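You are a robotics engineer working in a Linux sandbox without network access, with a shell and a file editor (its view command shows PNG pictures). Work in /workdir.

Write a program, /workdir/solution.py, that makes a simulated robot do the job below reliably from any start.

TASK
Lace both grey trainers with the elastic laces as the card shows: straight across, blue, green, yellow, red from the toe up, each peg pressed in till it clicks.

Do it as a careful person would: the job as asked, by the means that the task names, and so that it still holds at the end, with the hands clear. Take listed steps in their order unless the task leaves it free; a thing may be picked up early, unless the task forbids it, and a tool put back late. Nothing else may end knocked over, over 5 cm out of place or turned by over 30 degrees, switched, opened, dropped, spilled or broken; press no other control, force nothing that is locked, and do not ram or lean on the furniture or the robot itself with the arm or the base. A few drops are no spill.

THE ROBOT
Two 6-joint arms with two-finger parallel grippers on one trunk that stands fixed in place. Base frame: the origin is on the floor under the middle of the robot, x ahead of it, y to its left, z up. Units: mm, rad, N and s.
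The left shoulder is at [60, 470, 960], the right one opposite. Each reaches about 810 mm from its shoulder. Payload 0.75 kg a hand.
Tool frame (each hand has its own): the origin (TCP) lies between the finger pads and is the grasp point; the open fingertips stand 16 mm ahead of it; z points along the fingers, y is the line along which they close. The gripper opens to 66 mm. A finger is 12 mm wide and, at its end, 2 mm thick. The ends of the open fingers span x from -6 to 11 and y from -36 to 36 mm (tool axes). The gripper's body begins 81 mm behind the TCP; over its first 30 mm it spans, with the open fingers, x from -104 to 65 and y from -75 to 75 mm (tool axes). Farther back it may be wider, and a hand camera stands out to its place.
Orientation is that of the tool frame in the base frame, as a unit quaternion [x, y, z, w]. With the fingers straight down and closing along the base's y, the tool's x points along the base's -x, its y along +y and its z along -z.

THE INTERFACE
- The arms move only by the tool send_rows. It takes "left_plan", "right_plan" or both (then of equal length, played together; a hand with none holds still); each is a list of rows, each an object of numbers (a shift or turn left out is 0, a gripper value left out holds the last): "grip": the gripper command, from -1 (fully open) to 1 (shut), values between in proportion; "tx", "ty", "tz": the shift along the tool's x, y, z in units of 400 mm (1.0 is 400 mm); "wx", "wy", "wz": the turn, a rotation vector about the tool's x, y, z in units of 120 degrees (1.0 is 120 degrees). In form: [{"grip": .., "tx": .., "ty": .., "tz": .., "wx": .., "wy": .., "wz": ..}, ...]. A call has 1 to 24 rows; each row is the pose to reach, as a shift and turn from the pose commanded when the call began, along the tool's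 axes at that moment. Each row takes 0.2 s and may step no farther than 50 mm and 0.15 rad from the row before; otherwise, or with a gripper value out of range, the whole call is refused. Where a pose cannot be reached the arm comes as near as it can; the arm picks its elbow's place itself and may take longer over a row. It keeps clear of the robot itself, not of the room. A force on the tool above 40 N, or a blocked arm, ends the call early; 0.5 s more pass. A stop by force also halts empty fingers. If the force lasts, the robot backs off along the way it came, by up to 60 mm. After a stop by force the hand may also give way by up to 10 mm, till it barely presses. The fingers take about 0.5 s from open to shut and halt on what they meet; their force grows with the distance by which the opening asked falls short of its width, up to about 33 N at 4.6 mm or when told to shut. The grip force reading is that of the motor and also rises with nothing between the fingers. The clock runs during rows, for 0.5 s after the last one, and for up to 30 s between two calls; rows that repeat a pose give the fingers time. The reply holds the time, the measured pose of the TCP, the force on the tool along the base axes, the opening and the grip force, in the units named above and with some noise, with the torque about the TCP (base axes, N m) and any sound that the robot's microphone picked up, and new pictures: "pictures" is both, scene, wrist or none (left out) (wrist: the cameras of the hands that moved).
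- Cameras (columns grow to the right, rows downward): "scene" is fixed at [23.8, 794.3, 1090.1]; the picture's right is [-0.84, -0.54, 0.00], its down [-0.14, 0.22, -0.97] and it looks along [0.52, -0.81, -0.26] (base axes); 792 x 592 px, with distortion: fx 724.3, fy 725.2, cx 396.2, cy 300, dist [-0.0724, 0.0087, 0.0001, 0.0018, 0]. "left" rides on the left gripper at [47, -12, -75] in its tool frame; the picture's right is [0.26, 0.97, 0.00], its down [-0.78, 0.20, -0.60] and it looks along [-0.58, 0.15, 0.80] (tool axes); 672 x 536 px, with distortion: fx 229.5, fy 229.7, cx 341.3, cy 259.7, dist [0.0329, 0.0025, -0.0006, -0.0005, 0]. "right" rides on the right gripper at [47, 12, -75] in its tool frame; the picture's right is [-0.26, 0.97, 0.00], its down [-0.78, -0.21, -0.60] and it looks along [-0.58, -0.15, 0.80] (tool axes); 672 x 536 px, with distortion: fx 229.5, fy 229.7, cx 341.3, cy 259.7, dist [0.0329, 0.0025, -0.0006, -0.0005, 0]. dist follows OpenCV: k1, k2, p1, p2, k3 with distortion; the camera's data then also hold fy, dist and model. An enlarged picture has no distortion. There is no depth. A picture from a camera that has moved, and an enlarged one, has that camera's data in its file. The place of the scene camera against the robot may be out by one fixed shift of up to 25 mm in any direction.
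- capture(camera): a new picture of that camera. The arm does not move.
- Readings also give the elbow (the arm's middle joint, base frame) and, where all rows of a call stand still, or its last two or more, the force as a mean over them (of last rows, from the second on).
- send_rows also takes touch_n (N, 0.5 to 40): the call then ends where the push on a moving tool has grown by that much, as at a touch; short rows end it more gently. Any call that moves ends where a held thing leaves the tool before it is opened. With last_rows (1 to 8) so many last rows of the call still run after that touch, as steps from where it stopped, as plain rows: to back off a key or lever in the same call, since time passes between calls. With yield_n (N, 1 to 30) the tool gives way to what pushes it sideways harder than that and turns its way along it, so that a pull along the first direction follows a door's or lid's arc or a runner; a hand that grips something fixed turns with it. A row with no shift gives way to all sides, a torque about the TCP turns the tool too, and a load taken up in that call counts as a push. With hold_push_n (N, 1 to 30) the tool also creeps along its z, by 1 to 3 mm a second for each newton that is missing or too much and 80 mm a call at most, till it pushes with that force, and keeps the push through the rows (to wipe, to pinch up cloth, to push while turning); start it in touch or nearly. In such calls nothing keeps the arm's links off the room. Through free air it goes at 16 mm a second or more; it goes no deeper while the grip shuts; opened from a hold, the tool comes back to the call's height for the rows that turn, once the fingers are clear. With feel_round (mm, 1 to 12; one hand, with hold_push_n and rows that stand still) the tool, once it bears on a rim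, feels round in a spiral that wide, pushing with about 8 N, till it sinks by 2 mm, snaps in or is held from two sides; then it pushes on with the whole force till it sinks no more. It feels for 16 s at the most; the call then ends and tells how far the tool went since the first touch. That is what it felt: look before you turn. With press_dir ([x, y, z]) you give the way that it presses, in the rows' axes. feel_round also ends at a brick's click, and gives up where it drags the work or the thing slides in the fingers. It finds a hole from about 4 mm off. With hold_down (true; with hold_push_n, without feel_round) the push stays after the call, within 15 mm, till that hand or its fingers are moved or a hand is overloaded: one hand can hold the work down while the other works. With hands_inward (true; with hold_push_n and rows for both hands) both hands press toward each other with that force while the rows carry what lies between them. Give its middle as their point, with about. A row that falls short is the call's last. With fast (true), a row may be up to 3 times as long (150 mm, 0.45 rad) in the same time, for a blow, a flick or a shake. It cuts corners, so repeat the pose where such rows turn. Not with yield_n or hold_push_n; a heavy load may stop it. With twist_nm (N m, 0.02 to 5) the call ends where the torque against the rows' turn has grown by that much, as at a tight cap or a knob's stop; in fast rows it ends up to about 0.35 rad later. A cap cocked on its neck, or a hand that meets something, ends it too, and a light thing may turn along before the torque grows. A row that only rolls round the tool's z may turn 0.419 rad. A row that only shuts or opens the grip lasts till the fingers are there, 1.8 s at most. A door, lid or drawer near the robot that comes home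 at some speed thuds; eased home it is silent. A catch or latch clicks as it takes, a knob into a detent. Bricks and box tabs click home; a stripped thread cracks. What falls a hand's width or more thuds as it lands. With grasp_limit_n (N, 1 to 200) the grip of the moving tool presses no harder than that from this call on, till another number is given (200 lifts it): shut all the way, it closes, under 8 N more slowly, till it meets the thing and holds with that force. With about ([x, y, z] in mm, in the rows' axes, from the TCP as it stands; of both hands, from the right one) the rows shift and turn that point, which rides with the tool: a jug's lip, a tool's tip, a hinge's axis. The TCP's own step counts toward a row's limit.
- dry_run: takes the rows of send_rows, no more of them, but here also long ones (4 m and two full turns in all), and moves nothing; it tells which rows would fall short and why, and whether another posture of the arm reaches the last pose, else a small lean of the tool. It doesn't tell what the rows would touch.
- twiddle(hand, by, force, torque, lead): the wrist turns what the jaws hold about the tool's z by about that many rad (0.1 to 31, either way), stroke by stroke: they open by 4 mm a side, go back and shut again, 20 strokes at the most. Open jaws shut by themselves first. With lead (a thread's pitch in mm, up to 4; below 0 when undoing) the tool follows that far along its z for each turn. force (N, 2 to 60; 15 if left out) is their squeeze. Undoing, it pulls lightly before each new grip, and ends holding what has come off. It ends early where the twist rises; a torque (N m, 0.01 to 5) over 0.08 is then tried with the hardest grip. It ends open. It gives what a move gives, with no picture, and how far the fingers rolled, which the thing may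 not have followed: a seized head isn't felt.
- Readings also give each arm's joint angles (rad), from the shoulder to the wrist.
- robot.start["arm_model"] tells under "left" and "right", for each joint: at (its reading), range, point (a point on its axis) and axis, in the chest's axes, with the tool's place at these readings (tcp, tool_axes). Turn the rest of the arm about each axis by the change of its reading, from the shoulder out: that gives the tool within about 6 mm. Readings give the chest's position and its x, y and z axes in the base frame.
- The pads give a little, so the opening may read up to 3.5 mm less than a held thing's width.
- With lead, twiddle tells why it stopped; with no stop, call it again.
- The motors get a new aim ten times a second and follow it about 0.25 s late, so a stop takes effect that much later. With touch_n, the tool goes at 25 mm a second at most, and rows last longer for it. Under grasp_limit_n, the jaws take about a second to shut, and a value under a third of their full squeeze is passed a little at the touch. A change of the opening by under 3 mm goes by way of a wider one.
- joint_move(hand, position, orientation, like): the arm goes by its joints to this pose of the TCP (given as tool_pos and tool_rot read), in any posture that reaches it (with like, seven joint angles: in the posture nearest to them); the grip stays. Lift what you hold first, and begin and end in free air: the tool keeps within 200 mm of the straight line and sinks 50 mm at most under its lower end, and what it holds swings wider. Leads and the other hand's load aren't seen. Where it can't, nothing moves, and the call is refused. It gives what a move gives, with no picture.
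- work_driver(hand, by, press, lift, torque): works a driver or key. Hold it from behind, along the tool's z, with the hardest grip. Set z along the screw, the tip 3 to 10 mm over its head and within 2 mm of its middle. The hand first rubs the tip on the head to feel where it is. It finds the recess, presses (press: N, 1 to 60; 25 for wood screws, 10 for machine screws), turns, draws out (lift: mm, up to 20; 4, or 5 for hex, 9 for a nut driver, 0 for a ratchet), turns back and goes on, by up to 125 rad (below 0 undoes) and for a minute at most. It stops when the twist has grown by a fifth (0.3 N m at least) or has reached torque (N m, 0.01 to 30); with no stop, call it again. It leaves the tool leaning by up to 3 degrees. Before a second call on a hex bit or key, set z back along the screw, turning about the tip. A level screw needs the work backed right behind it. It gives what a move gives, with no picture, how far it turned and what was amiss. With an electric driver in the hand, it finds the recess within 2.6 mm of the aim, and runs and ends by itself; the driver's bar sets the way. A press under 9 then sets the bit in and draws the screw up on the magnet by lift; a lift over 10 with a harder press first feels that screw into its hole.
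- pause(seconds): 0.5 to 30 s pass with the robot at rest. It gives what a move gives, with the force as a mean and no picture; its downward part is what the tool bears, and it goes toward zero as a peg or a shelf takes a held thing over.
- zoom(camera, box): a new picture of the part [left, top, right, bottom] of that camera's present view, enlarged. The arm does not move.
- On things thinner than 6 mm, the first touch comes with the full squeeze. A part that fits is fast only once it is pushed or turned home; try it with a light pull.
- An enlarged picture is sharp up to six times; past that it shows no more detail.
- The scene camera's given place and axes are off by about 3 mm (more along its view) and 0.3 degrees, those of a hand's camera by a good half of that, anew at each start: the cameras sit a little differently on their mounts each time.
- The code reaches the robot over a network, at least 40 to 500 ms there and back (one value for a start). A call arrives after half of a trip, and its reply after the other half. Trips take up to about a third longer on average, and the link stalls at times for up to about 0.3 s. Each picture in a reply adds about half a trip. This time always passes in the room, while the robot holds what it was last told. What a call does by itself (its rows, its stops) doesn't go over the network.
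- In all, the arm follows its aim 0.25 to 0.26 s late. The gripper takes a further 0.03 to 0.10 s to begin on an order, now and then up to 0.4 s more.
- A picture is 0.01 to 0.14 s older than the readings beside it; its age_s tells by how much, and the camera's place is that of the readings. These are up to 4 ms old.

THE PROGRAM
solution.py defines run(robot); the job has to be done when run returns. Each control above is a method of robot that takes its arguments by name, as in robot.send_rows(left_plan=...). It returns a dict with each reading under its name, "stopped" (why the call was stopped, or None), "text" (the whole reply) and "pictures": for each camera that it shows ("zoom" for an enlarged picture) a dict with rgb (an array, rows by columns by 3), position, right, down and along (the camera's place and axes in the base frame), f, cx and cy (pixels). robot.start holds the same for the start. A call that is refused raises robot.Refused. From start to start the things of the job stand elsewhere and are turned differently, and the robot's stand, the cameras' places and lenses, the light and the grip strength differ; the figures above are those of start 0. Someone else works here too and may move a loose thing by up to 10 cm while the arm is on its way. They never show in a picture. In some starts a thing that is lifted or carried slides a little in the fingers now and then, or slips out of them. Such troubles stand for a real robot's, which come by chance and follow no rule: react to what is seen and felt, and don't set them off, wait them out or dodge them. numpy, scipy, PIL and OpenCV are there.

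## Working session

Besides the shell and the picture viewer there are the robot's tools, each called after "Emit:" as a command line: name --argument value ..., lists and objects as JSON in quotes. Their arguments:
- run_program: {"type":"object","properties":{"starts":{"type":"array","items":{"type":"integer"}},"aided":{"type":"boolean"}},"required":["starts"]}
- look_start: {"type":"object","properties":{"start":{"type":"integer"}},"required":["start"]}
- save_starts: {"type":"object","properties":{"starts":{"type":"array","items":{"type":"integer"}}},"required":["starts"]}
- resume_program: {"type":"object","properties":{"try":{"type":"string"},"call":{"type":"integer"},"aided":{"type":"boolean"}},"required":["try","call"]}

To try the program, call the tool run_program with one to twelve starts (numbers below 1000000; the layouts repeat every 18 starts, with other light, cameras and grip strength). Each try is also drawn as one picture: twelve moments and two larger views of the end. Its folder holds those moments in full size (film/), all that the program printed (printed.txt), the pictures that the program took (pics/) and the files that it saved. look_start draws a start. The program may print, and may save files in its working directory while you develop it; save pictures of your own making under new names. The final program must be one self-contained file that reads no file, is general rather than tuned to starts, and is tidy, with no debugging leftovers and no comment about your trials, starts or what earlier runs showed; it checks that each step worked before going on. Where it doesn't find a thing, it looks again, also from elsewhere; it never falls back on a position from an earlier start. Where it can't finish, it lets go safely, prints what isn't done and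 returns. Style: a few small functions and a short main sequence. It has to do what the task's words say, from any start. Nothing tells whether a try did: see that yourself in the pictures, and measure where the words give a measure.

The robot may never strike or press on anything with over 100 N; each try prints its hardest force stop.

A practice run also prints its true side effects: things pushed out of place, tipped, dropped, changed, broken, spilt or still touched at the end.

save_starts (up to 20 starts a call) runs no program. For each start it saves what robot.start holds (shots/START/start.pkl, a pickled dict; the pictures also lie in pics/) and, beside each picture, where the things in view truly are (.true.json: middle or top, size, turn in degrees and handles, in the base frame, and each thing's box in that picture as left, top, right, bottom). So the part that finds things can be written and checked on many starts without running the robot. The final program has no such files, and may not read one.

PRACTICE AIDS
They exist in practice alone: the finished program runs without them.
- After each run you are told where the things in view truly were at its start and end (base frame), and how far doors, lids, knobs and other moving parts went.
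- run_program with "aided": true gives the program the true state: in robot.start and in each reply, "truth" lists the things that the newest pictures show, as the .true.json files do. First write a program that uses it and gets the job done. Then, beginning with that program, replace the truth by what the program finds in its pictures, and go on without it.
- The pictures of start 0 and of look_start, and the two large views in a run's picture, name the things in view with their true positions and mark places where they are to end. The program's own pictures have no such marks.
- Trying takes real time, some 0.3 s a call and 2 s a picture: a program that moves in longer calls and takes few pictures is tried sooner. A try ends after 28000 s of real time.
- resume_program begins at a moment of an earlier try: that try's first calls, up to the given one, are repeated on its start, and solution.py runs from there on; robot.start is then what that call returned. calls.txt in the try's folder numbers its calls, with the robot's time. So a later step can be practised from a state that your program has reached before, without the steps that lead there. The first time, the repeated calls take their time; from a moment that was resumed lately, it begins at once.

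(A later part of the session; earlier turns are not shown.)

```bash
cd /workdir && cat src/c_shoe.py src/d_bench.py
```

```text
# A left shoe's eyelets, pair by pair from the toe, outer one first (x to the toe, y to the left), and their axes.
EYELET_HEIGHT = 78.6
EYELETS = np.array([[37.2, 25.6, -6.7], [37.2, -25.7, -6.8], [12.2, 27.5, -1.7], [12.4, -27.3, -1.8],
                    [-12.5, 28.6, 3.2], [-12.0, -28.55, 2.9], [-37.55, 29.75, 7.8], [-36.9, -29.9, 6.8]])
EYELET_AXES = unit([[.32, -.04, .95], [.32, .03, .95], [.22, .12, .97], [.21, -.14, .97],
                    [.26, .2, .945], [.22, -.25, .94], [.19, .36, .91], [.14, -.53, .84]])
HOLE = 2.25
# Cross-sections of a shoe from heel to toe: place, half width, and height against the middle of the eyelets.
SECTIONS = np.array([[-156, 0, 5], [-148, 24, 12], [-130, 36, 10], [-100, 42, 8], [-60, 44, 11], [-37, 45, 7.3], [37, 53, -7],
                     [60, 53, -14], [90, 47, -20], [108, 36, -27], [126, 0, -45]])


def fit_disc(grey, centre, shape):
    """The ellipse that bounds a dark disc in a lighter ring, or None."""
    radii = np.linspace(0.3, 1.7, 29)
    for _ in range(3):
        spokes = CIRCLE @ shape.T
        profile = sample(grey, centre + radii[:, None] * spokes[:, None])
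        dark, light = np.median(profile[:, :4]), np.median(profile[:, 19:27], axis=1)
        if np.percentile(light, 15) < 1.45 * dark:
            return None
        level = (dark + np.minimum(light, np.median(light))) / 2
        k, j = np.maximum((profile > level[:, None]).argmax(1), 1), np.arange(len(CIRCLE))
        r = radii[k - 1] + 0.05 * np.clip((level - profile[j, k - 1]) / (profile[j, k] - profile[j, k - 1] + 1e-6), 0, 1)
        centre, (a, b), t = cv2.fitEllipse((centre + r[:, None] * spokes).astype(np.float32))
        if not 0.5 < a <= b < 200:
            return None
        centre, shape = np.array(centre), about(UP, np.radians(t))[:2, :2] * [a / 2, b / 2]
    return (centre, shape) if r.std() < 0.05 + 0.25 / a else None


def dark_discs(rgb, radius):
    """The dark discs of about this radius (pixels): their middles and radii, and the ratio of blue to red round them."""
    colour = rgb.astype(np.float32)
    grey = cv2.GaussianBlur(colour.mean(2), (0, 0), 0.6) + 8
    found = []
    for level in np.geomspace(16, 150, 18):
        _, labels, stats, centres = cv2.connectedComponentsWithStats((grey < level).astype(np.uint8), connectivity=4)
        area = stats[:, 4]
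        for i in np.flatnonzero((area > 0.4 * radius ** 2) & (area < 9 * radius ** 2) & (area > 0.4 * stats[:, 2] * stats[:, 3])):
            x, y, w, h = stats[i, :4]
            if i == 0 or any(norm(centres[i] - c) < max(2, min(w, h) / 2) for c, _ in found):
                continue
            spread, axes = np.linalg.eigh(np.cov(np.argwhere(labels[y:y + h, x:x + w] == i)[:, ::-1].T, bias=True) + np.eye(2) / 12)
            if spread[0] > 0.06 * spread[1] and area[i] > 0.88 * 4 * np.pi * np.sqrt(spread.prod()):
                found += filter(None, [fit_disc(grey, centres[i], axes * 2 * np.sqrt(spread))])
    around = [np.median(sample(colour, c + 3.0 * CIRCLE @ shape.T), axis=0) for c, shape in found]
    return np.array([[*c, np.linalg.norm(shape, 2), b / (r + 1)] for (c, shape), (r, _, b) in zip(found, around)]).reshape(-1, 4)


def holes(view, X):
    """The pixels of the holes that a picture shows at about the height of a point, and which of them lie in something grey."""
    if 'holes' not in view.maps:
        discs = dark_discs(view.rgb, HOLE * view.scale(X))
        size = discs[:, 2] / HOLE / view.scale(view.at_height(discs[:, :2], X[2]))
        discs = discs[(size > 0.6) & (size < 1.7)]
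        view.maps['holes'] = discs[:, :2], discs[:, 3] > 0.7
    return view.maps['holes']


def heads(view, colour, X):
    """The pixels of the pegs' heads that a picture shows at about the distance of a point."""
    k = view.scale(X)
    fill = cv2.GaussianBlur(solid(view, colour, k), (0, 0), 3.5 * k)
    return np.argwhere((fill == cv2.dilate(fill, disc(5 * k))) & (fill > 0.52))[:8, ::-1].astype(float)


def flat(X):
    return X[..., :2] @ [1, 1j]


class Shoe:
    def __init__(self, sign, p, R):
        self.sign, self.p, self.R, self.clicked = sign, np.array(p, float), R, np.zeros(8, bool)

    def eyelets(self):
        return self.p + (EYELETS * [1, self.sign, 1]) @ self.R.T

    def axes(self):
        return (EYELET_AXES * [1, self.sign, 1]) @ self.R.T

    def marks(self):
        """The empty eyelets, and the heads of the pegs in the others."""
        return self.eyelets() + HEAD * self.axes() * self.clicked[:, None]

    def seat(self, k):
        """The pose of a peg that is home in an eyelet."""
        eyelets, axis = self.eyelets(), self.axes()[k]
        return Peg(eyelets[k] + HEAD * axis, -axis, across(eyelets[k ^ 1] - eyelets[k], axis))

    def above(self, X, margin=0.0):
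        """How far points are above the shoe and its laces, grown sideways by a margin."""
        along, aside, z = np.moveaxis((X - self.p) @ self.R, -1, 0)
        tongue = (np.abs(aside) + margin < 16) & (np.abs(along + 5) < 50)
        x, y = along - np.clip(along, -margin, margin), np.maximum(np.abs(aside) - margin, 0)
        half, top = (np.interp(x, SECTIONS[:, 0], SECTIONS[:, k]) for k in (1, 2))
        above = z + EYELET_HEIGHT + 8 * tongue - (top + EYELET_HEIGHT) * np.maximum(1 - ((y + 0.01) / (half + 0.001)) ** 6, 0) ** 0.2
        for k in np.flatnonzero(self.clicked):
            x, y, top = (EYELETS[k] + HEAD * EYELET_AXES[k]) * [1, self.sign, 1]
            over_peg = np.hypot(along - x, aside - y) < 7.5 + margin
            over_cord = self.clicked[k ^ 1] & (np.abs(along - x) < 4 + margin) & (np.abs(aside) < abs(y))
            above = np.where(over_peg | over_cord, np.minimum(above, z - top - 5 - 2 * over_peg), above)
        return above

    def match(self, view, within):
        """The numbers and pixels of the marks that show near where they are expected."""
        (seen, grey), marks, found = holes(view, self.p), self.marks(), {}
        for k in np.flatnonzero(view.shows(marks, 4 * view.scale(self.p)) & ~behind_fingers(view, marks)):
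            if self.clicked[k]:
                peg, area = track_peg(view, COLOURS[k // 2], self.seat(k))
                near = view.pixels(peg.centre[None])[:int(area < 30)]
            else:
                near = seen[grey]
            near = near[norm(near - view.pixels(marks[k])) < within * view.scale(marks[k])]
            if len(near) == 1:
                found[k] = near[0]
        return np.array(list(found), int), np.reshape(list(found.values()), (-1, 2))

    def search(self, view):
        """All full patterns of marks in a picture: for each, its middle and its marks' numbers and pixels."""
        (seen, grey), marks = holes(view, self.p), self.marks()
        seen = [heads(view, COLOURS[k // 2], marks[k]) if self.clicked[k] else seen[grey] for k in range(8)]
        P = [np.r_[flat(view.at_height(uv, mark[2])), 1e6] for uv, mark in zip(seen, marks)]
        M, guesses, patterns = flat(marks), [], []
        for k in (0, 2, 4, 6):
            outer, inner = grid(P[k], P[k + 1])
            ratio = (outer - inner) / (M[k] - M[k + 1])
            ok = (np.abs(np.abs(ratio) - 1) < 0.2) & (np.abs(np.angle(ratio)) < 1.2)
            guesses += [[np.abs(points - guess) for points, guess in zip(P, a + r * (M - M[k]))] for a, r in zip(outer[ok], ratio[ok])]
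        for misses in sorted(guesses, key=lambda misses: sum(min(miss.min(), 7) for miss in misses)):
            ks = np.flatnonzero([miss.min() < 7 for miss in misses])
            middle = np.mean([P[k][misses[k].argmin()] - M[k] for k in ks]) + flat(self.p)
            if len(ks) >= (5 if self.clicked[ks].any() else 7) and all(abs(middle - other) > 60 for other, _, _ in patterns):
                patterns.append((middle, ks, np.array([seen[k][misses[k].argmin()] for k in ks])))
        return patterns

    def fit(self, sights, shift, spin, rough=False):
        """Slide and turn the shoe on the table so that its marks lie where pictures show them; gives how many of them do."""
        model = self.marks() - self.p
        blur = np.concatenate([0.25 + 0.3 * self.clicked[ks] for _, ks, _ in sights])[:, None]

        def misses(x):
            marks = self.p + [*x[:2], 0] + model @ about(UP, x[2]).T
            return np.vstack([(view.pixels(marks[ks]) - seen) / view.scale(self.p) for view, ks, seen in sights])
        x = np.zeros(3)
        for loss in ('linear',) if rough else ('soft_l1', 'cauchy'):
            x = least_squares(lambda x: np.r_[(misses(x) / blur).ravel(), x / [shift, shift, spin]], x, x_scale=[1, 1, 0.01], loss=loss, f_scale=2.5).x
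        good = (norm(misses(x)) < 1.5).sum()
        say('  shoe', [list(map(int, ks)) for _, ks, _ in sights], x[:2], np.degrees(x[2]).round(1), norm(misses(x)), level=2)  #dbg
        if rough or good >= 2:
            self.p, self.R = self.p + [*x[:2], 0], about(UP, x[2]) @ self.R
        return good

    def follow(self, views):
        """Keep up with small shifts of the shoe; gives how many marks bear its pose out."""
        return self.fit([(view, *self.match(view, 6)) for view in views], 3, 0.02)


def bearing_to(a, b):
    return np.arctan2(b[1] - a[1], b[0] - a[0])


def view_pose(arm, X, distance, lean, side=0.0, roll=0.0):
    """Joint angles that put a point in plain view. The hand leans back to its shoulder, or so far to the side of it."""
    back = leaning(lean + np.arange(0.01, 0.7, 0.08), bearing_to(X, arm.shoulder) + arm.sign * side)
    R = frame(-back, -UP) @ about(UP, arm.sign * roll)
    q = arm.joints(X - apply(R, [15 - 0.12 * (distance - 100), 0, distance]), R)
    return next(iter(q[arm.room(q) > 0.1]), None)


def park(arm):
    arm.swing(arm.joints(np.array([340, arm.sign * 430, 1000.0]), frame(-leaning(0.3, np.pi), -X_AXIS)))


def find_shoes(arms):
    """The left and the right shoe."""
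    shoes = []
    for x, y in ((470, 80), (400, 80), (540, 80), (440, 170), (440, 0), (520, 170), (520, 0), (340, 80)):
        for arm in arms:
            X = np.array([x, arm.sign * y, TABLE + EYELET_HEIGHT])
            arm.swing(view_pose(arm, X, 200, 0.2, 0.3))
            view = arm.zoom(X, 140)
            park(arm)
            for _, ks, seen in Shoe(1, X, np.eye(3)).search(view):
                shoe = Shoe(1, X, np.eye(3))
                shoe.fit([(view, ks, seen)], 300, 1, rough=True)
                if all(norm(shoe.p - other.p) > 80 for other in shoes):
                    shoes.append(shoe)
            if len(shoes) == 2:
                shoes.sort(key=lambda shoe: -shoe.p[1])
                shoes[1].sign = -1
                return shoes
    raise Failed('the two shoes were not found')


def fit_arm(arm, shoe, sights):
    """Fit the joints' offsets, the camera's seat and the shoe's pose to pictures of the eyelets; gives each picture's miss (mm)."""
    def misses(x):
        arm.offsets, arm.mount, shoe.p, shoe.R = np.r_[0, x[:5]], x[5:11], x[11:14], turn(x[14:])
        return [(arm.place(view).pixels(shoe.eyelets()[ks]) - seen).ravel() / view.scale(shoe.p) for view, ks, seen in sights]

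    def weighed(x):
        usual = np.r_[x[:11], x[13] - TABLE - EYELET_HEIGHT, x[14:16]] / [.006, .006, .04, .04, .04, 1.5, 1.5, 1.5, .003, .003, .003, 0.2, .01, .01]
        return np.r_[np.concatenate(misses(x)) / 0.15, usual]
    x = np.r_[arm.offsets[1:], arm.mount, shoe.p, turn_of(shoe.R)]
    left = misses(least_squares(weighed, x, x_scale='jac', loss='soft_l1', f_scale=2, max_nfev=15).x)
    arm.note(arm.reply)
    return np.array([np.sqrt(np.mean(miss ** 2)) for miss in left])


def calibrate(arm, shoe):
    """Look at the eyelets from many sides, to learn where the hand truly is."""
    sights = []
    for lean, side, roll, distance in ((.35, 0, 0, 120), (.4, -.6, 0, 90), (.45, -.3, -1.5, 100), (.6, -.5, np.pi, 100), (.4, -.9, np.pi, 60),
                                       (.5, .8, 0, 110), (.45, .3, 1.5, 70), (.75, .6, np.pi, 70), (.5, 1.0, np.pi, 110), (.7, -.5, np.pi, 45)):
        q = view_pose(arm, shoe.p, distance, lean, side, roll)
        if q is None:
            continue
        arm.swing(q)
        view = arm.zoom(shoe.p, 65)
        found = [pattern[1:] for pattern in shoe.search(view) if abs(pattern[0] - flat(shoe.p)) < 70]
        ks, seen = found[0] if found else shoe.match(view, 5 if len(sights) >= 4 else 0)
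        if len(ks) >= 4:
            sights.append((view, ks, seen))
            misses = fit_arm(arm, shoe, sights)
    while len(sights) >= 5 and misses.max() > 0.45:
        sights.pop(misses.argmax())
        misses = fit_arm(arm, shoe, sights)
    say('calibrated', arm.side, len(sights), misses.max().round(2), shoe.p)  #dbg
    if len(sights) < 5:
        raise Failed('the eyelets of the %s shoe were not seen well enough' % arm.side)


BOARD = np.array([75.0, 55.0, 12.0])
BOARD_HOLES = np.array([x + y for x in (-54, -18, 18, 54) for y in (31j, -31j)])
OPENING = 21.0


def hand_points(width):
    """Points on the outside of the hand at an opening, in the tool's axes."""
    back, edge, face, finger = grid([0, 2.5, 5, 8, 12, 17, 24, 33, 45, 58], [-1, 0, 1], [0, 1], [-1, 1])
    fingers = np.c_[TIP[0] + edge * (5 + 0.36 * back), finger * (width / 2 + face * (2 + 0.27 * back)), TIP[2] - back]
    body = [grid([-22, 22], [-width / 2 - 32, width / 2 + 32], [-46]), grid([-30, 0, 30], [-75, -38, 0, 38, 75], [-81]),
            grid([48, 66], [-22, 22], [-70]), grid([-104, -70], [-24, 24], [-100]), grid([-100], [-24, 24], [-135]),
            grid([-45, 45], [-45, 45], [-150, -215])]
    return np.vstack([fingers] + [np.transpose(part) for part in body])


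class Bench:
    """One arm with its shoe, and what it knows of the room round them."""

    def __init__(self, arm, shoe, shoes):
        self.arm, self.shoe, self.shoes = arm, shoe, shoes
        self.other, self.middle = shoes[shoe is shoes[0]], (shoes[0].p + shoes[1].p) / 2
        self.board, self.loose, self.clutter = None, {}, np.zeros((0, 3))
        self.focus, self.held = shoe.p, None

    def beside_shoe(self, x, y):
        return np.stack(np.broadcast_arrays(self.middle[0] + x, self.middle[1] + self.arm.sign * (y + 82), TABLE), -1)

    def on_board(self, X, margin=0.0):
        if self.board is None:
            return np.zeros(X.shape[:-1], bool)
        return np.max(np.abs((X - self.board[0]) @ self.board[1])[..., :2] - BOARD[:2], axis=-1) < margin

    def above(self, X, margin=0.0):
        """How far points are above the table, the board and the shoes."""
        return np.min([X[..., 2] - TABLE - BOARD[2] * self.on_board(X, margin + 2)] + [shoe.above(X, margin) for shoe in self.shoes], axis=0)

    def unknown(self, X):
        """How high things may stand: the card behind the toes and other work to the sides, beyond the lace in hand."""
        ahead, aside = np.abs(X - self.middle)[..., 1], np.abs(self.focus - self.middle)[1]
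        card = np.clip(2.6 * (X[..., 0] - max(self.middle[0] + 150, self.focus[0] + 25)), 0, 215)
        return np.maximum(card, np.clip(1.3 * (ahead - max(385, aside + 25)), 0, 140))

    def crowding(self, p, R, width=OPENING, margin=0.0):
        """By how much the hand at these poses comes too near to something (mm)."""
        points = hand_points(width)
        need = margin + 0.07 * (TIP[2] - points[:, 2])
        X = p[..., None, :] + points @ inverse(R)
        short = np.maximum(need - np.minimum(self.above(X, need), X[..., 2] - TABLE - self.unknown(X)), 0).max(-1)
        if len(self.clutter) and not margin:
            gaps = cKDTree(self.clutter).query(X[..., :84, :], distance_upper_bound=3)[0]
            short = short + np.minimum(np.maximum(2.5 - gaps, 0).sum(-1) / 4, 3)
        return short

    def travel(self, goal):
        """Go to a posture by a way that is high enough, also for a lace that hangs from the hand."""
        arm, hanging = self.arm, 0 if self.held is None else 88
        for height in TABLE + np.array([0, 70, 110, 140, 170, 200, 235, 270]):
            first, last = arm.raised(arm.q, height), arm.raised(goal, height)
            p, R = arm.pose(np.linspace(first, last, 25))
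            if self.crowding(p, R, arm.width, 18).max() == 0 and self.above(p + R @ TIP, 25).min() > hanging:
                break
        for q, fast in ((first, False), (last, not hanging), (goal, False)):
            if np.abs(q - arm.q).max() > 0.02 or q is goal and last is not goal:
                arm.swing(q, fast)

    def views_of(self, X, distance, radius, count):
        """Pictures of a point from different sides, none of them from behind a shoe."""
        arm, views = self.arm, []
        lean, side, roll = grid(np.arange(0.02, 0.9, 0.12), np.arange(-2.0, 2.1, 0.4) + np.random.uniform(-0.2, 0.2), [-0.8, 0, 0.8])
        R = frame(-leaning(lean, bearing_to(X, arm.shoulder) + side), leaning(np.pi / 2, bearing_to(X, arm.shoulder) + roll))
        p = X - R @ [15 - 0.12 * (distance - 100) + 45 * (self.held is not None), 0, distance]
        q, eyes = arm.joints(p, R), p + R @ arm.eye[0]
        rays = unit(eyes - X)
        blocked = (self.above(X + np.arange(25, 130, 10)[:, None, None] * rays) < 6).any(0)
        cost = 100 * (arm.room(q) < 0.1) + 10 * self.crowding(p, R, 66, 18) + 10 * blocked + 2 * angle(rays, UP) + np.random.uniform(0, 0.4, len(q))
        for _ in range(count):
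            i = np.argmin(cost + 0.3 * np.abs(q - arm.q).max(1))
            if cost[i] >= 100:
                raise Failed('a place cannot be looked at')
            self.travel(q[i])
            views.append(arm.zoom(X, radius))
            cost = cost + 25 * np.maximum(0.6 - angle(rays, rays[i]), 0)
        return views

    def find_shoe(self):
        """Look for the shoe where it was, and then round about."""
        shoe = self.shoe
        for x, y, radius in ((0, 0, 90), (0, 0, 150), (50, 60, 130), (-60, 60, 130), (-60, -50, 130), (50, -50, 130)):
            view = self.views_of(shoe.p + [x, self.arm.sign * y, 0], 1.2 * radius + 30, radius, 1)[0]
            found = [pattern for pattern in shoe.search(view) if abs(pattern[0] - flat(self.other.p)) > 60 and abs(pattern[0] - flat(shoe.p)) < 140]
            if found:
                shoe.fit([(view, *found[0][1:])], 300, 1, rough=True)
                if shoe.follow([view] if radius < 100 else self.views_of(shoe.p, 130, 75, 2)) >= 4:
                    return
        raise Failed('the shoe was not found')

    def find_board(self, view):
        """The board beside the shoe is known by its four pairs of holes."""
        X = self.beside_shoe(0, 160) + BOARD[2] * UP
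        P = flat(view.at_height(holes(view, X)[0], X[2]))
        a, b, row = grid(P, P, BOARD_HOLES[::2].real)
        way, best = (a - b) / 62.5j, 5
        ok = (np.abs(np.abs(way) - 1) < 0.14) & (np.abs(np.angle(way)) < 0.6)
        for pair, way, row in zip((a + b)[ok] / 2, way[ok] / np.abs(way[ok]), row[ok]):
            middle = pair - row * way
            count = (np.abs((middle + way * BOARD_HOLES)[:, None] - P).min(1) < 5.5).sum()
            if count > best:
                best, self.board = count, (np.array([middle.real, middle.imag, X[2]]), about(UP, np.angle(way)))
        say('board', best, self.board and self.board[0] - self.shoe.p, level=2)  #dbg
        return best

    def landed(self, view, uv):
        """Where the rays of these pixels come to the height of a lace that lies on something."""
        X = view.p + np.arange(60, 700, 2.0)[:, None, None] * view.rays(uv)
        return X[(self.above(X) < 6).argmax(0), np.arange(len(uv))]

    def sightings(self, view, colour):
        """Patches of a colour that may be a loose lace, the likeliest first, each as a few points."""
        mask = cv2.morphologyEx((tint(view, colour) > 0.3).astype(np.uint8), cv2.MORPH_CLOSE, np.ones((9, 9)))
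        _, labels, stats, _ = cv2.connectedComponentsWithStats(mask)
        found = []
        for i in np.flatnonzero(stats[1:, 4] > 25)[:40] + 1:
            uv = np.argwhere(labels == i)[:, ::-1]
            X = self.landed(view, uv[::len(uv) // 40 + 1])
            middle, length = (X.min(0) + X.max(0)) / 2, norm(X[:, None] - X).max()
            area, (ahead, aside, _) = len(uv) / view.scale(middle) ** 2, middle - self.shoe.p
            if 60 < area < 1100 and -270 < ahead < 235 and -200 < self.arm.sign * aside < 480 and not (norm(middle - self.other.p) < 70):
                found.append((abs(length - LACES[colour][0] - 12) + 40 * (self.arm.sign * aside < -40), X))
        return [X for _, X in sorted(found, key=lambda f: f[0])]

    def survey(self):
        """Look over the table, part by part; yields the pictures."""
        for x, y in ((-10, 160), (-20, 300), (-130, 170), (120, 170), (-30, 75), (-40, -85), (0, 0), (130, 320), (-140, 320), (150, -40), (-190, -40)):
            self.focus = X = self.beside_shoe(x, y)
            self.arm.open_to(66)
            try:
                yield self.views_of(X, 230, 170, 1)[0]
            except Failed:
                continue

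    def inspect(self, colour, X):
        """The pegs of a colour that lie round a point; other laces near them are noted."""
        self.focus = X
        self.arm.open_to(66)
        views = self.views_of(X, 105, 62, 2)
        on_shoe = min(norm(X - shoe.p) for shoe in self.shoes) < 170
        if norm(X - self.shoe.p) < 70 and self.shoe.follow(views) < 3:
            self.find_shoe()
        pegs = find_pegs(views, colour, X, 64, (TABLE, TABLE + (115 if on_shoe else 42)))
        points = np.vstack([np.zeros((0, 3))] + [peg.centre + np.transpose(grid(*[np.arange(-30, 31, 2)] * 2, np.arange(-10, 11, 2))) for peg in pegs])
        filled = [np.all([sample(tint(view, other), view.pixels(points)) > 0.5 for view in views], axis=0) for other in LACES if other != colour]
        self.clutter = points[np.any(filled, axis=0) & (self.above(points) > 0)]
        say(' see', colour, [describe(self, peg) for peg in pegs], len(self.clutter))  #dbg
        KEEP[-1]['pegs'] = KEEP[-2]['pegs'] = [(peg.centre, peg.axis, peg.cord) for peg in pegs]  #dbg
        return pegs

    def places(self, colour):
        """Where to look for a lace: in its eyelets once it is begun; else where it was last seen, then all over the table."""
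        k = 2 * COLOURS.index(colour)
        if self.shoe.clicked[k:k + 2].any():
            for _ in range(2):
                yield self.shoe.marks()[k:k + 2]
            return
        if colour in self.loose:
            yield self.loose.pop(colour)
        for view in self.survey():
            yield from self.sightings(view, colour)[:2]

    def find_lace(self, colour):
        """The pegs of this side's lace of a colour."""
        for X in self.places(colour):
            pegs = self.inspect(colour, (X.min(0) + X.max(0)) / 2)
            if len(pegs) == 1:
                pegs = max(self.inspect(colour, pegs[0].centre + 25 * pegs[0].cord * [1, 1, 0]), pegs, key=len)
            if pegs:
                self.loose[colour] = np.linspace(pegs[0].centre, pegs[:2][-1].centre, 8)
                return pegs[:2]
        raise Failed('the lace was not found')

    def look_round(self):
        """Note where the board and the laces lie."""
        for count, view in enumerate(self.survey()):
            if self.board is None:
                self.find_board(view)
            for colour in LACES:
                for X in self.sightings(view, colour)[:1]:
                    if colour not in self.loose and abs(norm(X[:, None] - X).max() - LACES[colour][0] - 12) < 18:
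                        self.loose[colour] = X
            if len(self.loose) == len(LACES) and self.board or count == 5:
                break
        say('survey', count, {c: (X.mean(0) - self.shoe.p)[:2].round() for c, X in self.loose.items()}, level=2)  #dbg
```

```bash
cd /workdir && cat src/e_plan.py src/f_act.py exp.py exp_common.py
```

```text
LIFT = 12.0


def strain(arm, p, R):
    """A cost for poses near or past the limits of the reach."""
    room = arm.room(arm.joints(p, R))
    return np.where(room < 0, 1000, 8 * np.maximum(0.15 - room, 0))


def pose_cost(bench, p, R, width=OPENING):
    cost = strain(bench.arm, p, R)
    cost[cost < 100] += 1.5 * bench.crowding(p[cost < 100], R[cost < 100], width)
    return cost


def gripping(peg, roll, slant, flip):
    """Tool poses that pinch a peg's head: roll round its axis from the cord, slant from its axis, and the camera's side."""
    axes = peg.axes() @ about(UP, roll) @ about(Y_AXIS, slant)
    R = axes @ about(UP, np.pi * flip)
    return peg.centre + 2.2 * R[..., 2] - 0.8 * peg.axis * np.asarray(slant < 1.7)[..., None] - R @ TIP, R


def grips(bench, peg, tried):
    """The usable grips on a peg: their poses, the peg's poses in the hand, and their costs."""
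    roll, slant, flip = grid(np.radians(np.arange(-180, 180, 10)), np.radians(np.arange(5, 180, 10)), [0, 1])
    p, R = gripping(peg, roll, slant, flip)
    cost = np.interp(np.degrees(np.abs(roll)), [0, 50, 90, 110, 140, 160, 180], [0, 0, 1.2, 6, 6, 0.5, 0.3])
    cost = cost + pose_cost(bench, p, R) + strain(bench.arm, p - 25 * R[..., 2], R)
    for centre, before in tried:
        cost += 3 * (norm(centre - peg.centre) < 8) * np.maximum(1 - norm(turn_of(before.T @ R)), 0)
    pushed = np.where(np.abs(roll) < 2, np.clip(roll, -1.05, 1.05) - roll, 0)
    cords = apply(about(peg.axis, -pushed), peg.cord)
    held = Peg(peg.centre, peg.axis, cords).seen_from(p, R)
    keep = np.argsort(cost)[:min((cost < 12).sum(), 200)]
    return p[keep], R[keep], held[keep], cost[keep]


def carrying(held, goal):
    """The tool pose that brings a held peg to a goal."""
    R = goal.axes() @ inverse(held.axes())
    return goal.centre - apply(R, held.centre), R


def best_of(bench, held, goals, costs, width):
    """For each held peg, the cheapest of some goals: the costs and the goals' numbers."""
    p, R = carrying(held[:, None], goals)
    costs = np.broadcast_to(costs, p.shape[:2]) + strain(bench.arm, p + 25 * UP, R)
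    total = np.full(costs.shape, 1000.0)
    total[costs < 50] = costs[costs < 50] + pose_cost(bench, p[costs < 50], R[costs < 50], width)
    return total.min(1), total.argmin(1)


def seatings(bench, held, k):
    """For each held peg, the cost of pressing it into an eyelet, and the pose in which that is best done."""
    seat = bench.shoe.seat(k)
    spin, tilt = grid(np.radians(np.arange(-60, 61, 10)), [0, 1, 2, 3, 4])
    tilts = 0.2 * np.array([[0, 0, 0], [1, 0, 0], [-1, 0, 0], [0, 1, 0], [0, -1, 0]])[tilt] @ seat.axes().T
    R = turn(tilts) @ about(seat.axis, spin)
    goals = Peg(seat.centre + HEAD * (seat.axis - R @ seat.axis), R @ seat.axis, R @ seat.cord)
    slant = angle(held.axis, UP)
    awkward = 2.0 * (held.axis[:, 0] > 0.3) + np.interp(np.degrees(slant), [0, 15, 27, 39, 55, 75, 95, 110], [0, 0, 0.8, 0, 0, 1, 4, 100])
    cost, best = best_of(bench, held, goals, awkward[:, None] + (spin / 0.5) ** 2 + 2.5 * (tilt > 0), 15)
    return cost, goals[best]


def table_lies(bench, colour):
    """Poses in which a peg may be laid down beside the shoe so that it is easy to grip for lacing, and their costs."""
    x, y, bearing, hand = grid([-150, -110, -45, -10, 25, 100], [120, 150, 180, 210, 250], np.radians(np.arange(0, 360, 30)), [-1, 1])
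    axis, cord = leaning(np.pi / 2, bearing), leaning(np.pi / 2, bearing + hand * np.pi / 2)
    middle = bench.beside_shoe(x, y)
    reach = middle[:, None] + np.array([-42, 0, 42, 0, 0])[:, None] * cord[:, None] + np.array([0, 0, 0, -20, 20])[:, None] * axis[:, None]
    on = bench.on_board(reach, -4).all(1)
    lies = Peg(middle - 30 * cord + (HEAD + 1.5 + BOARD[2] * on[:, None]) * UP, axis, cord)
    others = np.vstack([bench.shoe.p] + [X for other, X in bench.loose.items() if other != colour])
    cost = 20 * (~on & bench.on_board(reach, 8).any(1)) + np.maximum(30 - cKDTree(others[:, :2]).query(reach[..., :2])[0].min(1), 0) / 2
    wanted = hand == -bench.arm.sign
    taken = Peg(lies.centre + 60 * cord * ~wanted[:, None], axis, np.where(wanted[:, None], cord, -cord))
    p, R = gripping(taken, np.pi / 2 * bench.arm.sign, np.radians(50), 0)
    cost = cost + 1.0 * ~wanted + 2 * pose_cost(bench, p, R) + 2 * strain(bench.arm, p - 50 * R[..., 2], R) + norm(middle - bench.beside_shoe(-20, 150)) / 200
    keep = np.argsort(cost)[:60]
    return lies[keep], cost[keep]


def flap_lies(bench, k):
    """Poses in which a peg may be laid down on the shoe next to its eyelet, best with the pin toward the heel, and their costs."""
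    seat = bench.shoe.seat(k)
    pitch, spin, roll = grid(np.radians(np.arange(10, 121, 15)), [-0.6, -0.3, 0, 0.3, 0.6], [-0.8, -0.4, 0, 0.4, 0.8])
    R = about(UP, spin) @ about(bench.shoe.R[:, 1], pitch) @ about(seat.axis, roll)
    centre = seat.centre + np.outer(np.interp(pitch, [0, 1.0, 1.6], [10, 4, 2.5]), UP) + 2 * seat.cord
    return Peg(centre, R @ seat.axis, R @ seat.cord), (np.abs(pitch - 1.1) + np.abs(spin) + 0.6 * np.abs(roll)) * 3


def layings(bench, held, colour, k):
    """For each held peg, the cost of laying it down for a better grip, and the pose in which that is best done."""
    goals, costs = flap_lies(bench, k) if bench.shoe.clicked[k ^ 1] else table_lies(bench, colour)
    cost, best = best_of(bench, held, goals, costs, OPENING)
    return cost, goals[best]


def choose(bench, colour, pegs, k, tried):
    """Which peg to take and by which pose, and whether it can go straight to its eyelet."""
    arm, plans = bench.arm, []
    options = [(peg, *grips(bench, peg, tried)) for peg in pegs]
    for direct, handicap in ((True, 0), (False, 5)):
        for peg, p, R, held, cost in options:
            if not len(cost):
                continue
            further, goals = seatings(bench, held, k) if direct else layings(bench, held, colour, k)
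            for i in np.argsort(cost + further)[:40]:
                there, axes = carrying(held[i], goals[i])
                if not bench.shoe.clicked[k ^ 1] or arm.smooth(arm.line((p[i] + LIFT * UP, R[i]), (there + LIFT * UP, axes), 5)):
                    plans.append((cost[i] + further[i] + handicap, peg, (p[i], R[i]), held[i], direct))
                    say('  plan', direct, cost[i].round(1), further[i].round(1), describe_grip(bench, peg, R[i]), level=2)  #dbg
                    break
        if plans and min(plan[0] for plan in plans) < 5:
            break
    if not plans or min(plan[0] for plan in plans) > 40:
        raise Failed('no grip on the lace can be reached')
    return min(plans, key=lambda plan: plan[0])[1:]


def pick(bench, colour, peg, p, R, held):
    """Pinch a peg's head, after a last look at it, and lift it a little."""
    arm = bench.arm
    back = max(b for b in (25, 32, 40) if b == 25 or arm.room(arm.joints(p - b * R[:, 2], R)) > 0)
    arm.open_to(OPENING)
    bench.travel(arm.joints(p - back * R[:, 2], R))
    seen, area = track_peg(arm.zoom(peg.centre, 22), colour, peg)
    say('  track', seen.centre - peg.centre, round(area), level=2)  #dbg
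    if area > 45 or norm(seen.centre - peg.centre) > 6:
        raise Failed('the lace has moved')
    p = p + seen.centre - peg.centre
    arm.go(p - 12 * R[:, 2], R, 10, 1.0, R[:, 2])
    arm.go(p, R, 3, 1.5)
    miss = arm.miss(p, R) @ R
    arm.open_to(0)
    say('  at', miss, arm.count, 'width', arm.width, level=2)  #dbg
    if not 8.5 < arm.width < 13:
        raise Failed('the grip missed the peg')
    bench.held = Peg(held.centre - miss * [1, 0, 1], held.axis, held.cord)
    arm.go(p + LIFT * UP, R, 5)


def check_hold(bench, colour, radius=36):
    """See how the peg sits in the hand; gives the picture."""
    arm, held = bench.arm, bench.held
    view = arm.zoom(arm.p + arm.R @ (held.centre + [4, 0, 8]), radius)
    bench.held, area = held_peg(view, colour, held)
    say('  held', bench.held.centre, 'was', held.centre[::2], np.degrees([np.arctan2(-h.axis[0], h.axis[2]) for h in (bench.held, held)] + [angle(bench.held.cord, held.cord)]).round(), round(area), arm.width, versus(arm, colour, bench.held.moved(arm.p, arm.R)), level=2)  #dbg
    KEEP[-1]['held'] = bench.held.centre, bench.held.axis, bench.held.cord  #dbg
    if arm.width < 8.5 or area > 40:
        bench.held = held
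        raise Failed('the peg has slipped')
    return view


def trail(goal, colour):
    """The way to a goal on which a lace's hanging end is set down first, where its cord is to point: shifts from the goal."""
    way = np.array([[0.76, 1.0], [0.61, 0.58], [0.4, 0.25], [0.16, 0.05], [0, 0]]) * LACES[colour][0]
    return way @ [unit(goal.cord * [1, 1, 0]), UP]


def hover(bench, goal, shift):
    """The posture that holds the peg so far from a goal, or as near to that as the reach allows."""
    p, R = carrying(bench.held, goal)
    return bench.arm.raised(bench.arm.joints(p + shift - 0.1 * UP, R), p[2] + shift[2])


def seating(bench, k):
    cost, goals = seatings(bench, bench.held[None], k)
    if cost[0] > 20:
        raise Failed('the peg sits too badly in the hand')
    return goals[0]


def bring_first(bench, colour, k):
    """Carry a lace to its first eyelet, so that its other peg comes to lie by the second."""
    way = trail(bench.shoe.seat(k), colour) + 15 * UP
    bench.travel(hover(bench, seating(bench, k), way[0] + 8 * UP))
    if bench.shoe.follow([check_hold(bench, colour, 62)]) < 2:
        bench.find_shoe()
        bench.travel(hover(bench, seating(bench, k), way[0] + 8 * UP))
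    goal = seating(bench, k)
    bench.loose[colour] = bench.shoe.eyelets()[[k, k ^ 1]]
    for shift in way[1:]:
        bench.arm.swing(hover(bench, goal, shift), False)


def bring_second(bench, goal):
    """Carry a lace's second peg to just above a goal, straight and slowly so that the cord stays slack."""
    p, R = carrying(bench.held, goal)
    bench.arm.go(p + LIFT * UP, R, 6)


def press(bench, goal, aside):
    """Lower the held peg's pin into an eyelet and push, keeping it on its line; gives whether it clicked."""
    arm, clicks, up = bench.arm, bench.arm.clicks, -goal.axis
    p, R = carrying(bench.held, goal)
    p, trim = p + aside * across(R[:, 0] + R[:, 2] * np.sign(R[:, 0] @ up), up), np.zeros(3)
    arm.go(p + 11 * up, R, 3, 0.6, up)
    trace = [bench.held.moved(arm.p, arm.R).seen_from(goal.centre, goal.axes()).centre.round(1).tolist(), arm.count]  #dbg
    for depth in (-6, -2, 2, 6, 10, 15, 20):
        arm.follow(arm.joints(p + trim - (depth - np.array([[2], [0]])) * up, R))
        miss = arm.miss(p, R)
        drift = miss - up * (miss @ up)
        trace.append(bench.held.moved(arm.p, arm.R).seen_from(goal.centre, goal.axes()).centre.round(1).tolist())  #dbg
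        if arm.clicks > clicks or norm(drift) > 4 or miss @ up < -4:
            break
        trim -= 0.6 * drift
    say('  press', aside, str(trace).replace(',', ''), np.array(arm.reply[arm.side + '_contact_force']) @ up // 1, arm.clicks > clicks)  #dbg
    arm.follow([arm.q])
    if arm.clicks == clicks:
        arm.go(p + LIFT * up, R, 4)
    return arm.clicks > clicks


def press_in(bench, colour, k):
    """Bring the held peg home in an eyelet."""
    if bench.shoe.clicked[k ^ 1]:
        bring_second(bench, seating(bench, k))
    else:
        bring_first(bench, colour, k)
    for aside in (0, 0, 1.5, -1.5):
        bench.shoe.follow([check_hold(bench, colour)])
        goal = seating(bench, k)
        say('  seat', k, np.degrees([angle(goal.cord, bench.shoe.seat(k).cord), angle(goal.axis, bench.shoe.seat(k).axis)]).round(), level=2)  #dbg
        if press(bench, goal, aside):
            bench.shoe.clicked[k], bench.held = True, None
            return
    raise Failed('the peg did not click')


def lay_down(bench, colour, k):
    """Put the held peg down where it can be gripped better."""
    cost, goals = layings(bench, bench.held[None], colour, k)
    goal = goals[0]
    say(' lay', cost.round(1), describe(bench, goal))  #dbg
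    if cost[0] > 100:
        raise Failed('the peg cannot be laid down')
    if bench.shoe.clicked[k ^ 1]:
        bring_second(bench, goal)
    else:
        way = trail(goal, colour) + 8 * UP
        bench.travel(hover(bench, goal, way[0] + 8 * UP))
        bench.loose[colour] = np.linspace(goal.centre, goal.centre + 60 * goal.cord, 8)
        for shift in way[1:]:
            bench.arm.swing(hover(bench, goal, shift), False)
    bench.arm.go(*carrying(bench.held, goal), 3)


def let_go(bench, colour, k):
    """Lay down what is still held, open the fingers and draw back."""
    arm = bench.arm
    with suppress(Failed):
        if bench.held is not None and arm.width > 8:
            lay_down(bench, colour, k)
        elif bench.held is not None:
            bench.loose[colour] = np.array([[*arm.p[:2], TABLE + 6 + min(arm.p[2] - TABLE - bench.above(arm.p), 80)]])
    bench.held = None
    if arm.width < OPENING + 2:
        arm.open_to(OPENING - 2)
        with suppress(Failed):
            arm.swing(arm.raised(arm.q, arm.p[2] + 30), False)


def lace(bench, colour, attempts):
    """Bring both pegs of a lace home in their eyelets, the inner one first; gives whether they are seen there."""
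    shoe, tried, outer = bench.shoe, [], 2 * COLOURS.index(colour)
    for _ in range(attempts):
        k = outer
        try:
            pegs = bench.find_lace(colour)
            home = [min(pegs, key=lambda peg: norm(peg.centre - shoe.seat(j).centre)) for j in (outer, outer + 1)]
            for j, peg in enumerate(home, outer):
                if norm(peg.centre - shoe.seat(j).centre) < 6: say('  seated', j, peg.seen_from(shoe.seat(j).centre, shoe.seat(j).axes()).centre, level=2)  #dbg
                shoe.clicked[j] &= len(pegs) < 2 or norm(peg.centre - shoe.seat(j).centre) < 3.5
            if shoe.clicked[outer:outer + 2].all():
                return True
            k = outer + (not shoe.clicked[outer + 1])
            free = [peg for peg in pegs if not shoe.clicked[k ^ 1] or norm(peg.centre - shoe.seat(k ^ 1).centre) > 8]
            peg, (p, R), held, direct = choose(bench, colour, free, k, tried)
            say(' take', k, direct, describe_grip(bench, peg, R))  #dbg
            tried.append((peg.centre, R))
            pick(bench, colour, peg, p, R, held)
            if direct:
                press_in(bench, colour, k)
            else:
                check_hold(bench, colour)
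        except Failed as trouble:
            say(' FAILED', trouble)  #dbg
        let_go(bench, colour, k)
    return False
def run(robot):
    t0 = time.process_time(); out = {}; LEVEL[0] = 0; robot = Watch(robot); res = []
    arms = [Arm(robot, s) for s in ('left', 'right')]
    for A in arms: park(A)
    try:
        shoes = find_shoes(arms)
        for A, shoe in zip(arms, shoes):
            calibrate(A, shoe); bench = Bench(A, shoe, shoes)
            out[A.side] = dict(offsets=A.offsets, mount=A.mount, p=shoe.p, R=shoe.R, eye=A.eye)
            bench.look_round()
            for colour in COLOURS:
                res.append(int(lace(bench, colour, 6))); say('LACE', A.side, colour, res[-1])
                if res[-2:] == [0, 0]: break
            bench.travel(A.raised(A.q, 960)); park(A); break
    except Exception:
        say(traceback.format_exc()[-600:], level=0)
    finally:
        dump(out=out); print(res, 'cpu', round(time.process_time() - t0))

import pickle, time, sys, traceback
np.set_printoptions(suppress=True, linewidth=200, precision=1)
KEEP, LOG, LINES, CLOCK, LEVEL = [], [], [], [0.0], [1]
def say(*a, level=1):
    line = '%.0f #%d ' % (CLOCK[0], len(KEEP)) + ' '.join(str(x) for x in a)
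    LINES.append(line)
    if level <= LEVEL[0]: print(line)
def stop_text(reply):
    keys = tuple(k + ':' for k in reply)
    return [l[:150] for l in reply['text'].split('\n') if not l.startswith(keys) or l.startswith('stopped')]
def describe(bench, peg):
    q = peg.seen_from(bench.shoe.p, bench.shoe.R); s = [1, bench.arm.sign, 1]
    return '(%.0f %.0f %.0f|%.1f %.1f %.1f|%.1f %.1f %.1f)' % (*(q.centre * s), *(q.axis * s), *(q.cord * s))
def describe_grip(bench, peg, R):
    z = peg.axes().T @ R[:, 2]
    return 'roll %.0f slant %.0f flip %d lean %.0f' % (np.degrees(np.arctan2(z[1], z[0])), np.degrees(np.arccos(z[2])), R[:, 0] @ peg.axis > 0, np.degrees(angle(-R[:, 2], UP)))
def keeping(f):
    def g(self, *a, **k):
        v = f(self, *a, **k)
        fr = sys._getframe(1); names = []
        while fr and len(names) < 3: names.append(fr.f_code.co_name); fr = fr.f_back
        KEEP.append(dict(by=names, side=self.side, p=v.p, R=v.R, tool=v.tool, q=v.q, armq=self.q, width=self.width, args=a, time=self.reply['time_s']))
        return v
    return g
Arm.zoom = keeping(Arm.zoom)
def noting(f):
    def g(self, reply):
        CLOCK[0] = max(CLOCK[0], reply['time_s']); return f(self, reply)
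    return g
Arm.note = noting(Arm.note)
def dump(**more):
    pickle.dump(dict(views=KEEP, moves=LOG, **more), open('log.pkl', 'wb')); open('log.txt', 'w').write('\n'.join(LINES) + '\n')
def revive(robot, run, side):
    n = run.split('start')[1]; d = pickle.load(open(f'/workdir/runs/{run}/log.pkl', 'rb')); o = d['out'][side]
    robot.start.setdefault('arm_model', pickle.load(open(f'/workdir/shots/{int(n)}/start.pkl', 'rb'))['arm_model'])
    A = Arm(robot, side); A.offsets, A.mount = o['offsets'], o['mount']; A.note(A.reply)
    shoe = Shoe(A.sign, o['p'], o['R']); other = Shoe(-A.sign, o['p'] - [0, 170 * A.sign, 0], o['R'])
    A.grip = 1.0 if A.width < 13 else 1 - A.width / 33
    return Bench(A, shoe, [shoe, other][::A.sign]), d
TRUTH = [None]
def versus(arm, colour, peg):
    t = [t for t in TRUTH[0] or [] if t['name'] == colour + ' lace peg' and norm(t['centre'] - peg.centre) < 12]
    if not t: return ''
    t = t[0]; return 'true %s tilt %d/%d' % (np.array(t['centre']) - peg.centre - 4 * peg.axis, t.get('tilt', 0), np.degrees(angle(-peg.axis, UP)))
class Watch:
    def __init__(s, robot): s.robot = robot
    def __getattr__(s, k): return getattr(s.robot, k)
    def zoom(s, **k):
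        r = s.robot.zoom(**k); TRUTH[0] = r.get('truth'); return r
```

```bash
cd /workdir && cat held_data.py t29.py st.py show2.py ed.py plot.py; python st.py 022
```

```text
from data import *
import re
def held_set(run):
    S=[]
    for p in sorted(glob.glob(f'runs/{run}_start*')):
        d,vs=run_views(p); colour=None; fresh=False; n=p.split('start')[1]
        for l in open(p+'/log.txt'):
            w=l.split()
            if len(w)<3: continue
            if w[2]=='see': colour=w[3]
            if w[2]=='take': fresh=True; slant=float(w[8])*(-1 if w[10]=='1' else 1)
            if w[2]=='press': fresh=False
            if w[2]=='held':
                i=int(w[1][1:]); k,f=vs[i-1]; h=Peg(*k['held']); est=np.arctan2(-h.axis[0],h.axis[2]); m=re.search(r'tilt (\d+)/',l); true=None
                if m:
                    a=est+np.radians(np.arange(-15,60,.25))*np.sign(est); t=np.degrees(angle(-np.c_[-np.sin(a),0*a,np.cos(a)]@k['tool'][1].T,UP))
                    j=np.argmin(np.abs(t-int(m[1]))+.02*np.abs(np.degrees(a-est)))
                    if abs(t[j]-int(m[1]))<.5 and abs(np.gradient(t)[j])>.25*.55: true=np.degrees(a[j])
                S.append(dict(n=n,i=i,k=k,f=f,colour=colour,est=np.degrees(est),true=true,fresh=fresh,slant=slant,h=h))
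    return S
if __name__=='__main__':
    S=held_set('022'); T=[s for s in S if s['true'] is not None]; print(len(S),len(T))
    for c in COLOURS:
        print(c,' '.join('%d:%+d/%+d'%(s['true'],s['est']-s['true'],s['slant']-s['true']) for s in T if s['fresh'] and s['colour']==c))
    rng=np.random.default_rng(0); ims=[];lab=[]
    for c in COLOURS:
        L=[s for s in S if s['colour']==c]
        for j in rng.choice(len(L),6,replace=False):
            s=L[j]; v=view_of(s['k'],s['f']); g=s['h'].moved(*v.tool); ims.append(crop((255*(v.rgb/255.)**.7).astype(np.uint8),v,g.centre,12)); lab.append('%s#%d %d %s'%(s['n'],s['i'],s['est'],s['true'] and round(s['true'])))
    mont(ims,'v/a.png',6,240,192,lab)
from held_data import *
from plot import *
S=[s for s in held_set('022') if s['true'] is not None and 35<s['true']<95]
ims=[]; P={c:[] for c in COLOURS[:3]}; rows=[]; out=[]
for s in S:
    v=view_of(s['k'],s['f']); h=s['h']; a=np.radians(s['true']); ax=np.array([-np.sin(a),0,np.cos(a)])
    lab=np.log(cv2.GaussianBlur(v.rgb.astype(np.float32),(0,0),.7)+20)
    eye=(v.p-v.tool[0])@v.tool[1]; ray=unit(h.centre-eye); side=unit(np.cross(ax,ray)); near=np.cross(ax,side); down=np.cross(ray,side)
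    if near@ray>0: near=-near
    if down@ax<0: down=-down
    W=lambda X:v.pixels(v.tool[0]+X@v.tool[1].T)
    def ring(c,r,z,phi): return c+z*ax+r*(np.cos(phi)[:,None]*near+np.sin(phi)[:,None]*side)
    phi=np.linspace(-.7,.7,15); off=np.arange(-3,3.01,.1)
    def prof(X,sgn=1):
        c=sample(lab,W(X[:,None]+off[:,None]*down)); return norm(np.gradient(c,axis=1).mean(0))*10, np.gradient(c.mean(2),axis=1).mean(0)*10
    th=angle(ax,ray)
    top=ring(h.centre,4.9,-4.9,phi+np.pi); top=top-1.1*down
    g,_=prof(top); k=np.argmax(g*(np.abs(off)<1.3)); c=h.centre+off[k]*down
    g1,d1=prof(ring(c,4.9,-6,phi)); g2,_=prof(ring(c,4.9,4.9,phi)+1.1*down)
    P[s['colour']].append((g1,d1,g2,s['true'])); out.append((off[k],off[np.argmax(g2*(np.abs(off)<1.5))],np.degrees(th)))
for c in P:
    for j,t in enumerate(('rim |g|','rim signed','bottom |g|')):
        ims.append(panel([(off,p[j]/np.abs(p[j]).max()) for p in P[c][::3]],c+' '+t,440,230,line=True))
sheet(ims,3); out=np.array(out); print('top shift',out[:,0].mean(),out[:,0].std(),'bottom',np.median(out[:,1]),out[:,1].std()); print(out[np.argsort(out[:,2])][::3,1:].T.round(1))
import sys,glob,re,collections
run=sys.argv[1]
for f in sorted(glob.glob(f'runs/{run}_start*/log.txt'),key=lambda f:int(f.split('start')[1].split('/')[0])):
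    out=[];cur=''
    for l in open(f):
        w=l.split()
        if len(w)<3: continue
        if w[2]=='take': cur+=' '+w[3]+('D' if w[4]=='True' else 'r')
        elif w[2]=='press': cur+='+' if w[-1]=='True' else '-'
        elif w[2]=='lay': cur+='L'
        elif w[2]=='FAILED': cur+='!'+{'click':'clk','moved':'mov','slipped':'slip','reached':'nogrip','found':'nf','stopped':'STOP','peg':'miss','reach':'oor','hand':'bad'}.get(w[-1],w[-1])
        elif w[2]=='LACE': out.append(f'{w[3][0]}{w[4][0].upper()}{"" if w[5]=="1" else "xx"}@{w[0]}:{cur}'); cur=''
        elif w[2] in('SYNC','REFUSED'): cur+='<'+w[2]+'>'
    print(f.split('start')[1].split('/')[0],' | '.join(out),cur)
from data import *
run,cols,w,r=sys.argv[1],int(sys.argv[2]),int(sys.argv[3]),float(sys.argv[4]); ims=[];lab=[]
for a in sys.argv[5:]:
    n,ks=a.split(':'); d,vs=run_views(f'runs/{run}_start{n}')
    for k in ks.split(','):
        for i in range(int(k.split('-')[0]),int(k.split('-')[-1])+1):
            kk,f=vs[i-1]; v=view_of(kk,f); im=(255*(v.rgb/255.)**.7).astype(np.uint8); c=kk['args'][0]
            if 'held' in kk: g=Peg(*kk['held']).moved(*v.tool); im=draw_peg(v,g,im); c=g.centre
            for g in kk.get('pegs',[]): im=draw_peg(v,Peg(*g),im)
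            ims.append(crop(im,v,c,r) if r else im); lab.append(f'{n} #{i}')
mont(ims,'v/a.png',cols,w,int(w*.8),lab)
def sub(f, a, b):
    s = open(f).read(); assert s.count(a) == 1, (f, a, s.count(a)); open(f, 'w').write(s.replace(a, b))
def between(f, a, b, new):
    s = open(f).read(); i = s.index(a); j = s.index(b, i) if b else len(s); open(f, 'w').write(s[:i] + new + s[j:])
A, B, C, D, E, F, G = ['src/' + n + '.py' for n in ('a_core', 'b_peg', 'c_shoe', 'd_bench', 'e_plan', 'f_act', 'g_main')]
import numpy as np, cv2
COL=[(0,0,220),(0,160,0),(220,0,0),(0,160,200),(200,0,200),(150,150,0),(0,0,0),(120,120,255)]
def panel(series,title='',w=330,h=230,line=False):
    im=np.full((h,w,3),255,np.uint8); X=np.concatenate([s[0] for s in series]); Y=np.concatenate([s[1] for s in series])
    x0,x1,y0,y1=X.min(),X.max()+1e-9,Y.min(),Y.max()+1e-9
    f=lambda x,y:(int(30+(w-40)*(x-x0)/(x1-x0)),int(h-18-(h-36)*(y-y0)/(y1-y0)))
    if y0<0<y1: cv2.line(im,f(x0,0),f(x1,0),(200,200,200))
    if x0<0<x1: cv2.line(im,f(0,y0),f(0,y1),(200,200,200))
    for i,(x,y) in enumerate(series):
        P=[f(a,b) for a,b in zip(x,y)]
        for p in P: cv2.circle(im,p,2,COL[i%8],-1)
        if line: cv2.polylines(im,[np.array(P)],False,COL[i%8])
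    for t,p in ((title,(60,12)),('%.3g'%y1,(0,22)),('%.3g'%y0,(0,h-20)),('%.3g'%x0,(25,h-3)),('%.3g'%x1,(w-45,h-3))): cv2.putText(im,t,p,0,.38,(0,0,0))
    return im
def sheet(ims,cols,path='v/a.png'):
    ims=ims+[np.full_like(ims[0],255)]*(-len(ims)%cols)
    cv2.imwrite(path,np.vstack([np.hstack(ims[i:i+cols]) for i in range(0,len(ims),cols)]))
0 lB@294: 1D----!clkL 1D+ 0D+ | lG@538: 3D--!badL 3D+ 2D-+ | lY@647: 5D+ 4D+ | lRxx@932: 7D!badL 7D!miss 7D----!clkL 7D!miss 7rL 7D+ 
1 lB@237: 1D+ 0D----!clkL 0D-+ | lGxx@549: 3rL 3D!STOP 3rL 3D----!clkL 3D+ 2D!miss | lY@666: 5D+ 4D+ | lRxx@1106: 7D+ 6D----!clkL 6D---!oorL 6D----!clkL 6D----!clkL 6D+ 
2 lB@154: 1D+ 0D+ | lG@289: 3D+ 2D!oorL 2D+ | lY@381: 5D+ 4D+ | lR@475: 7D+ 6D+ 
3 lB@163: 1D+ 0D+ | lG@406: 3D----!clkL 3D+ 2D+ | lYxx@536: 5D!STOP 5D!STOP 5D!STOP 5D!STOP 5D!STOP 5rL | lR@895: 7D+ 6D----!clkL 6D----!clkL 6D----!clkL 6D+ 
4 lB@223: 1rL 1D+ 0D+ | lG@337: 3D+ 2D+ | lY@466: 5D+ 4D-+ | lR@582: 7D+ 6D+ 
5 lB@144: 1D+ 0D+ | lG@250: 3D+ 2D-+ | lYxx@363: 5D!STOP 5D!STOP 5D!STOP 5D!STOP 5D!STOP 5D!STOP | lR@593: 7rL 7D+ 6D----!clkL 6D-+ 
6 lB@338: 1D----!clkL 1D+ 0D----!clkL 0D+ | lG@601: 3D----!clkL 3rL 3D+ 2D+ | lY@852: 5D!miss 5D----!clkL 5rL 5D+ 4D+ | lRxx@1044:!nf!nf!nf!nf!nf!nf 
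7 lB@184: 1D+ 0D+ | lG@289: 3D+ 2D+ | lY@386: 5D+ 4D+ | lR@482: 7D+ 6D+ 
```

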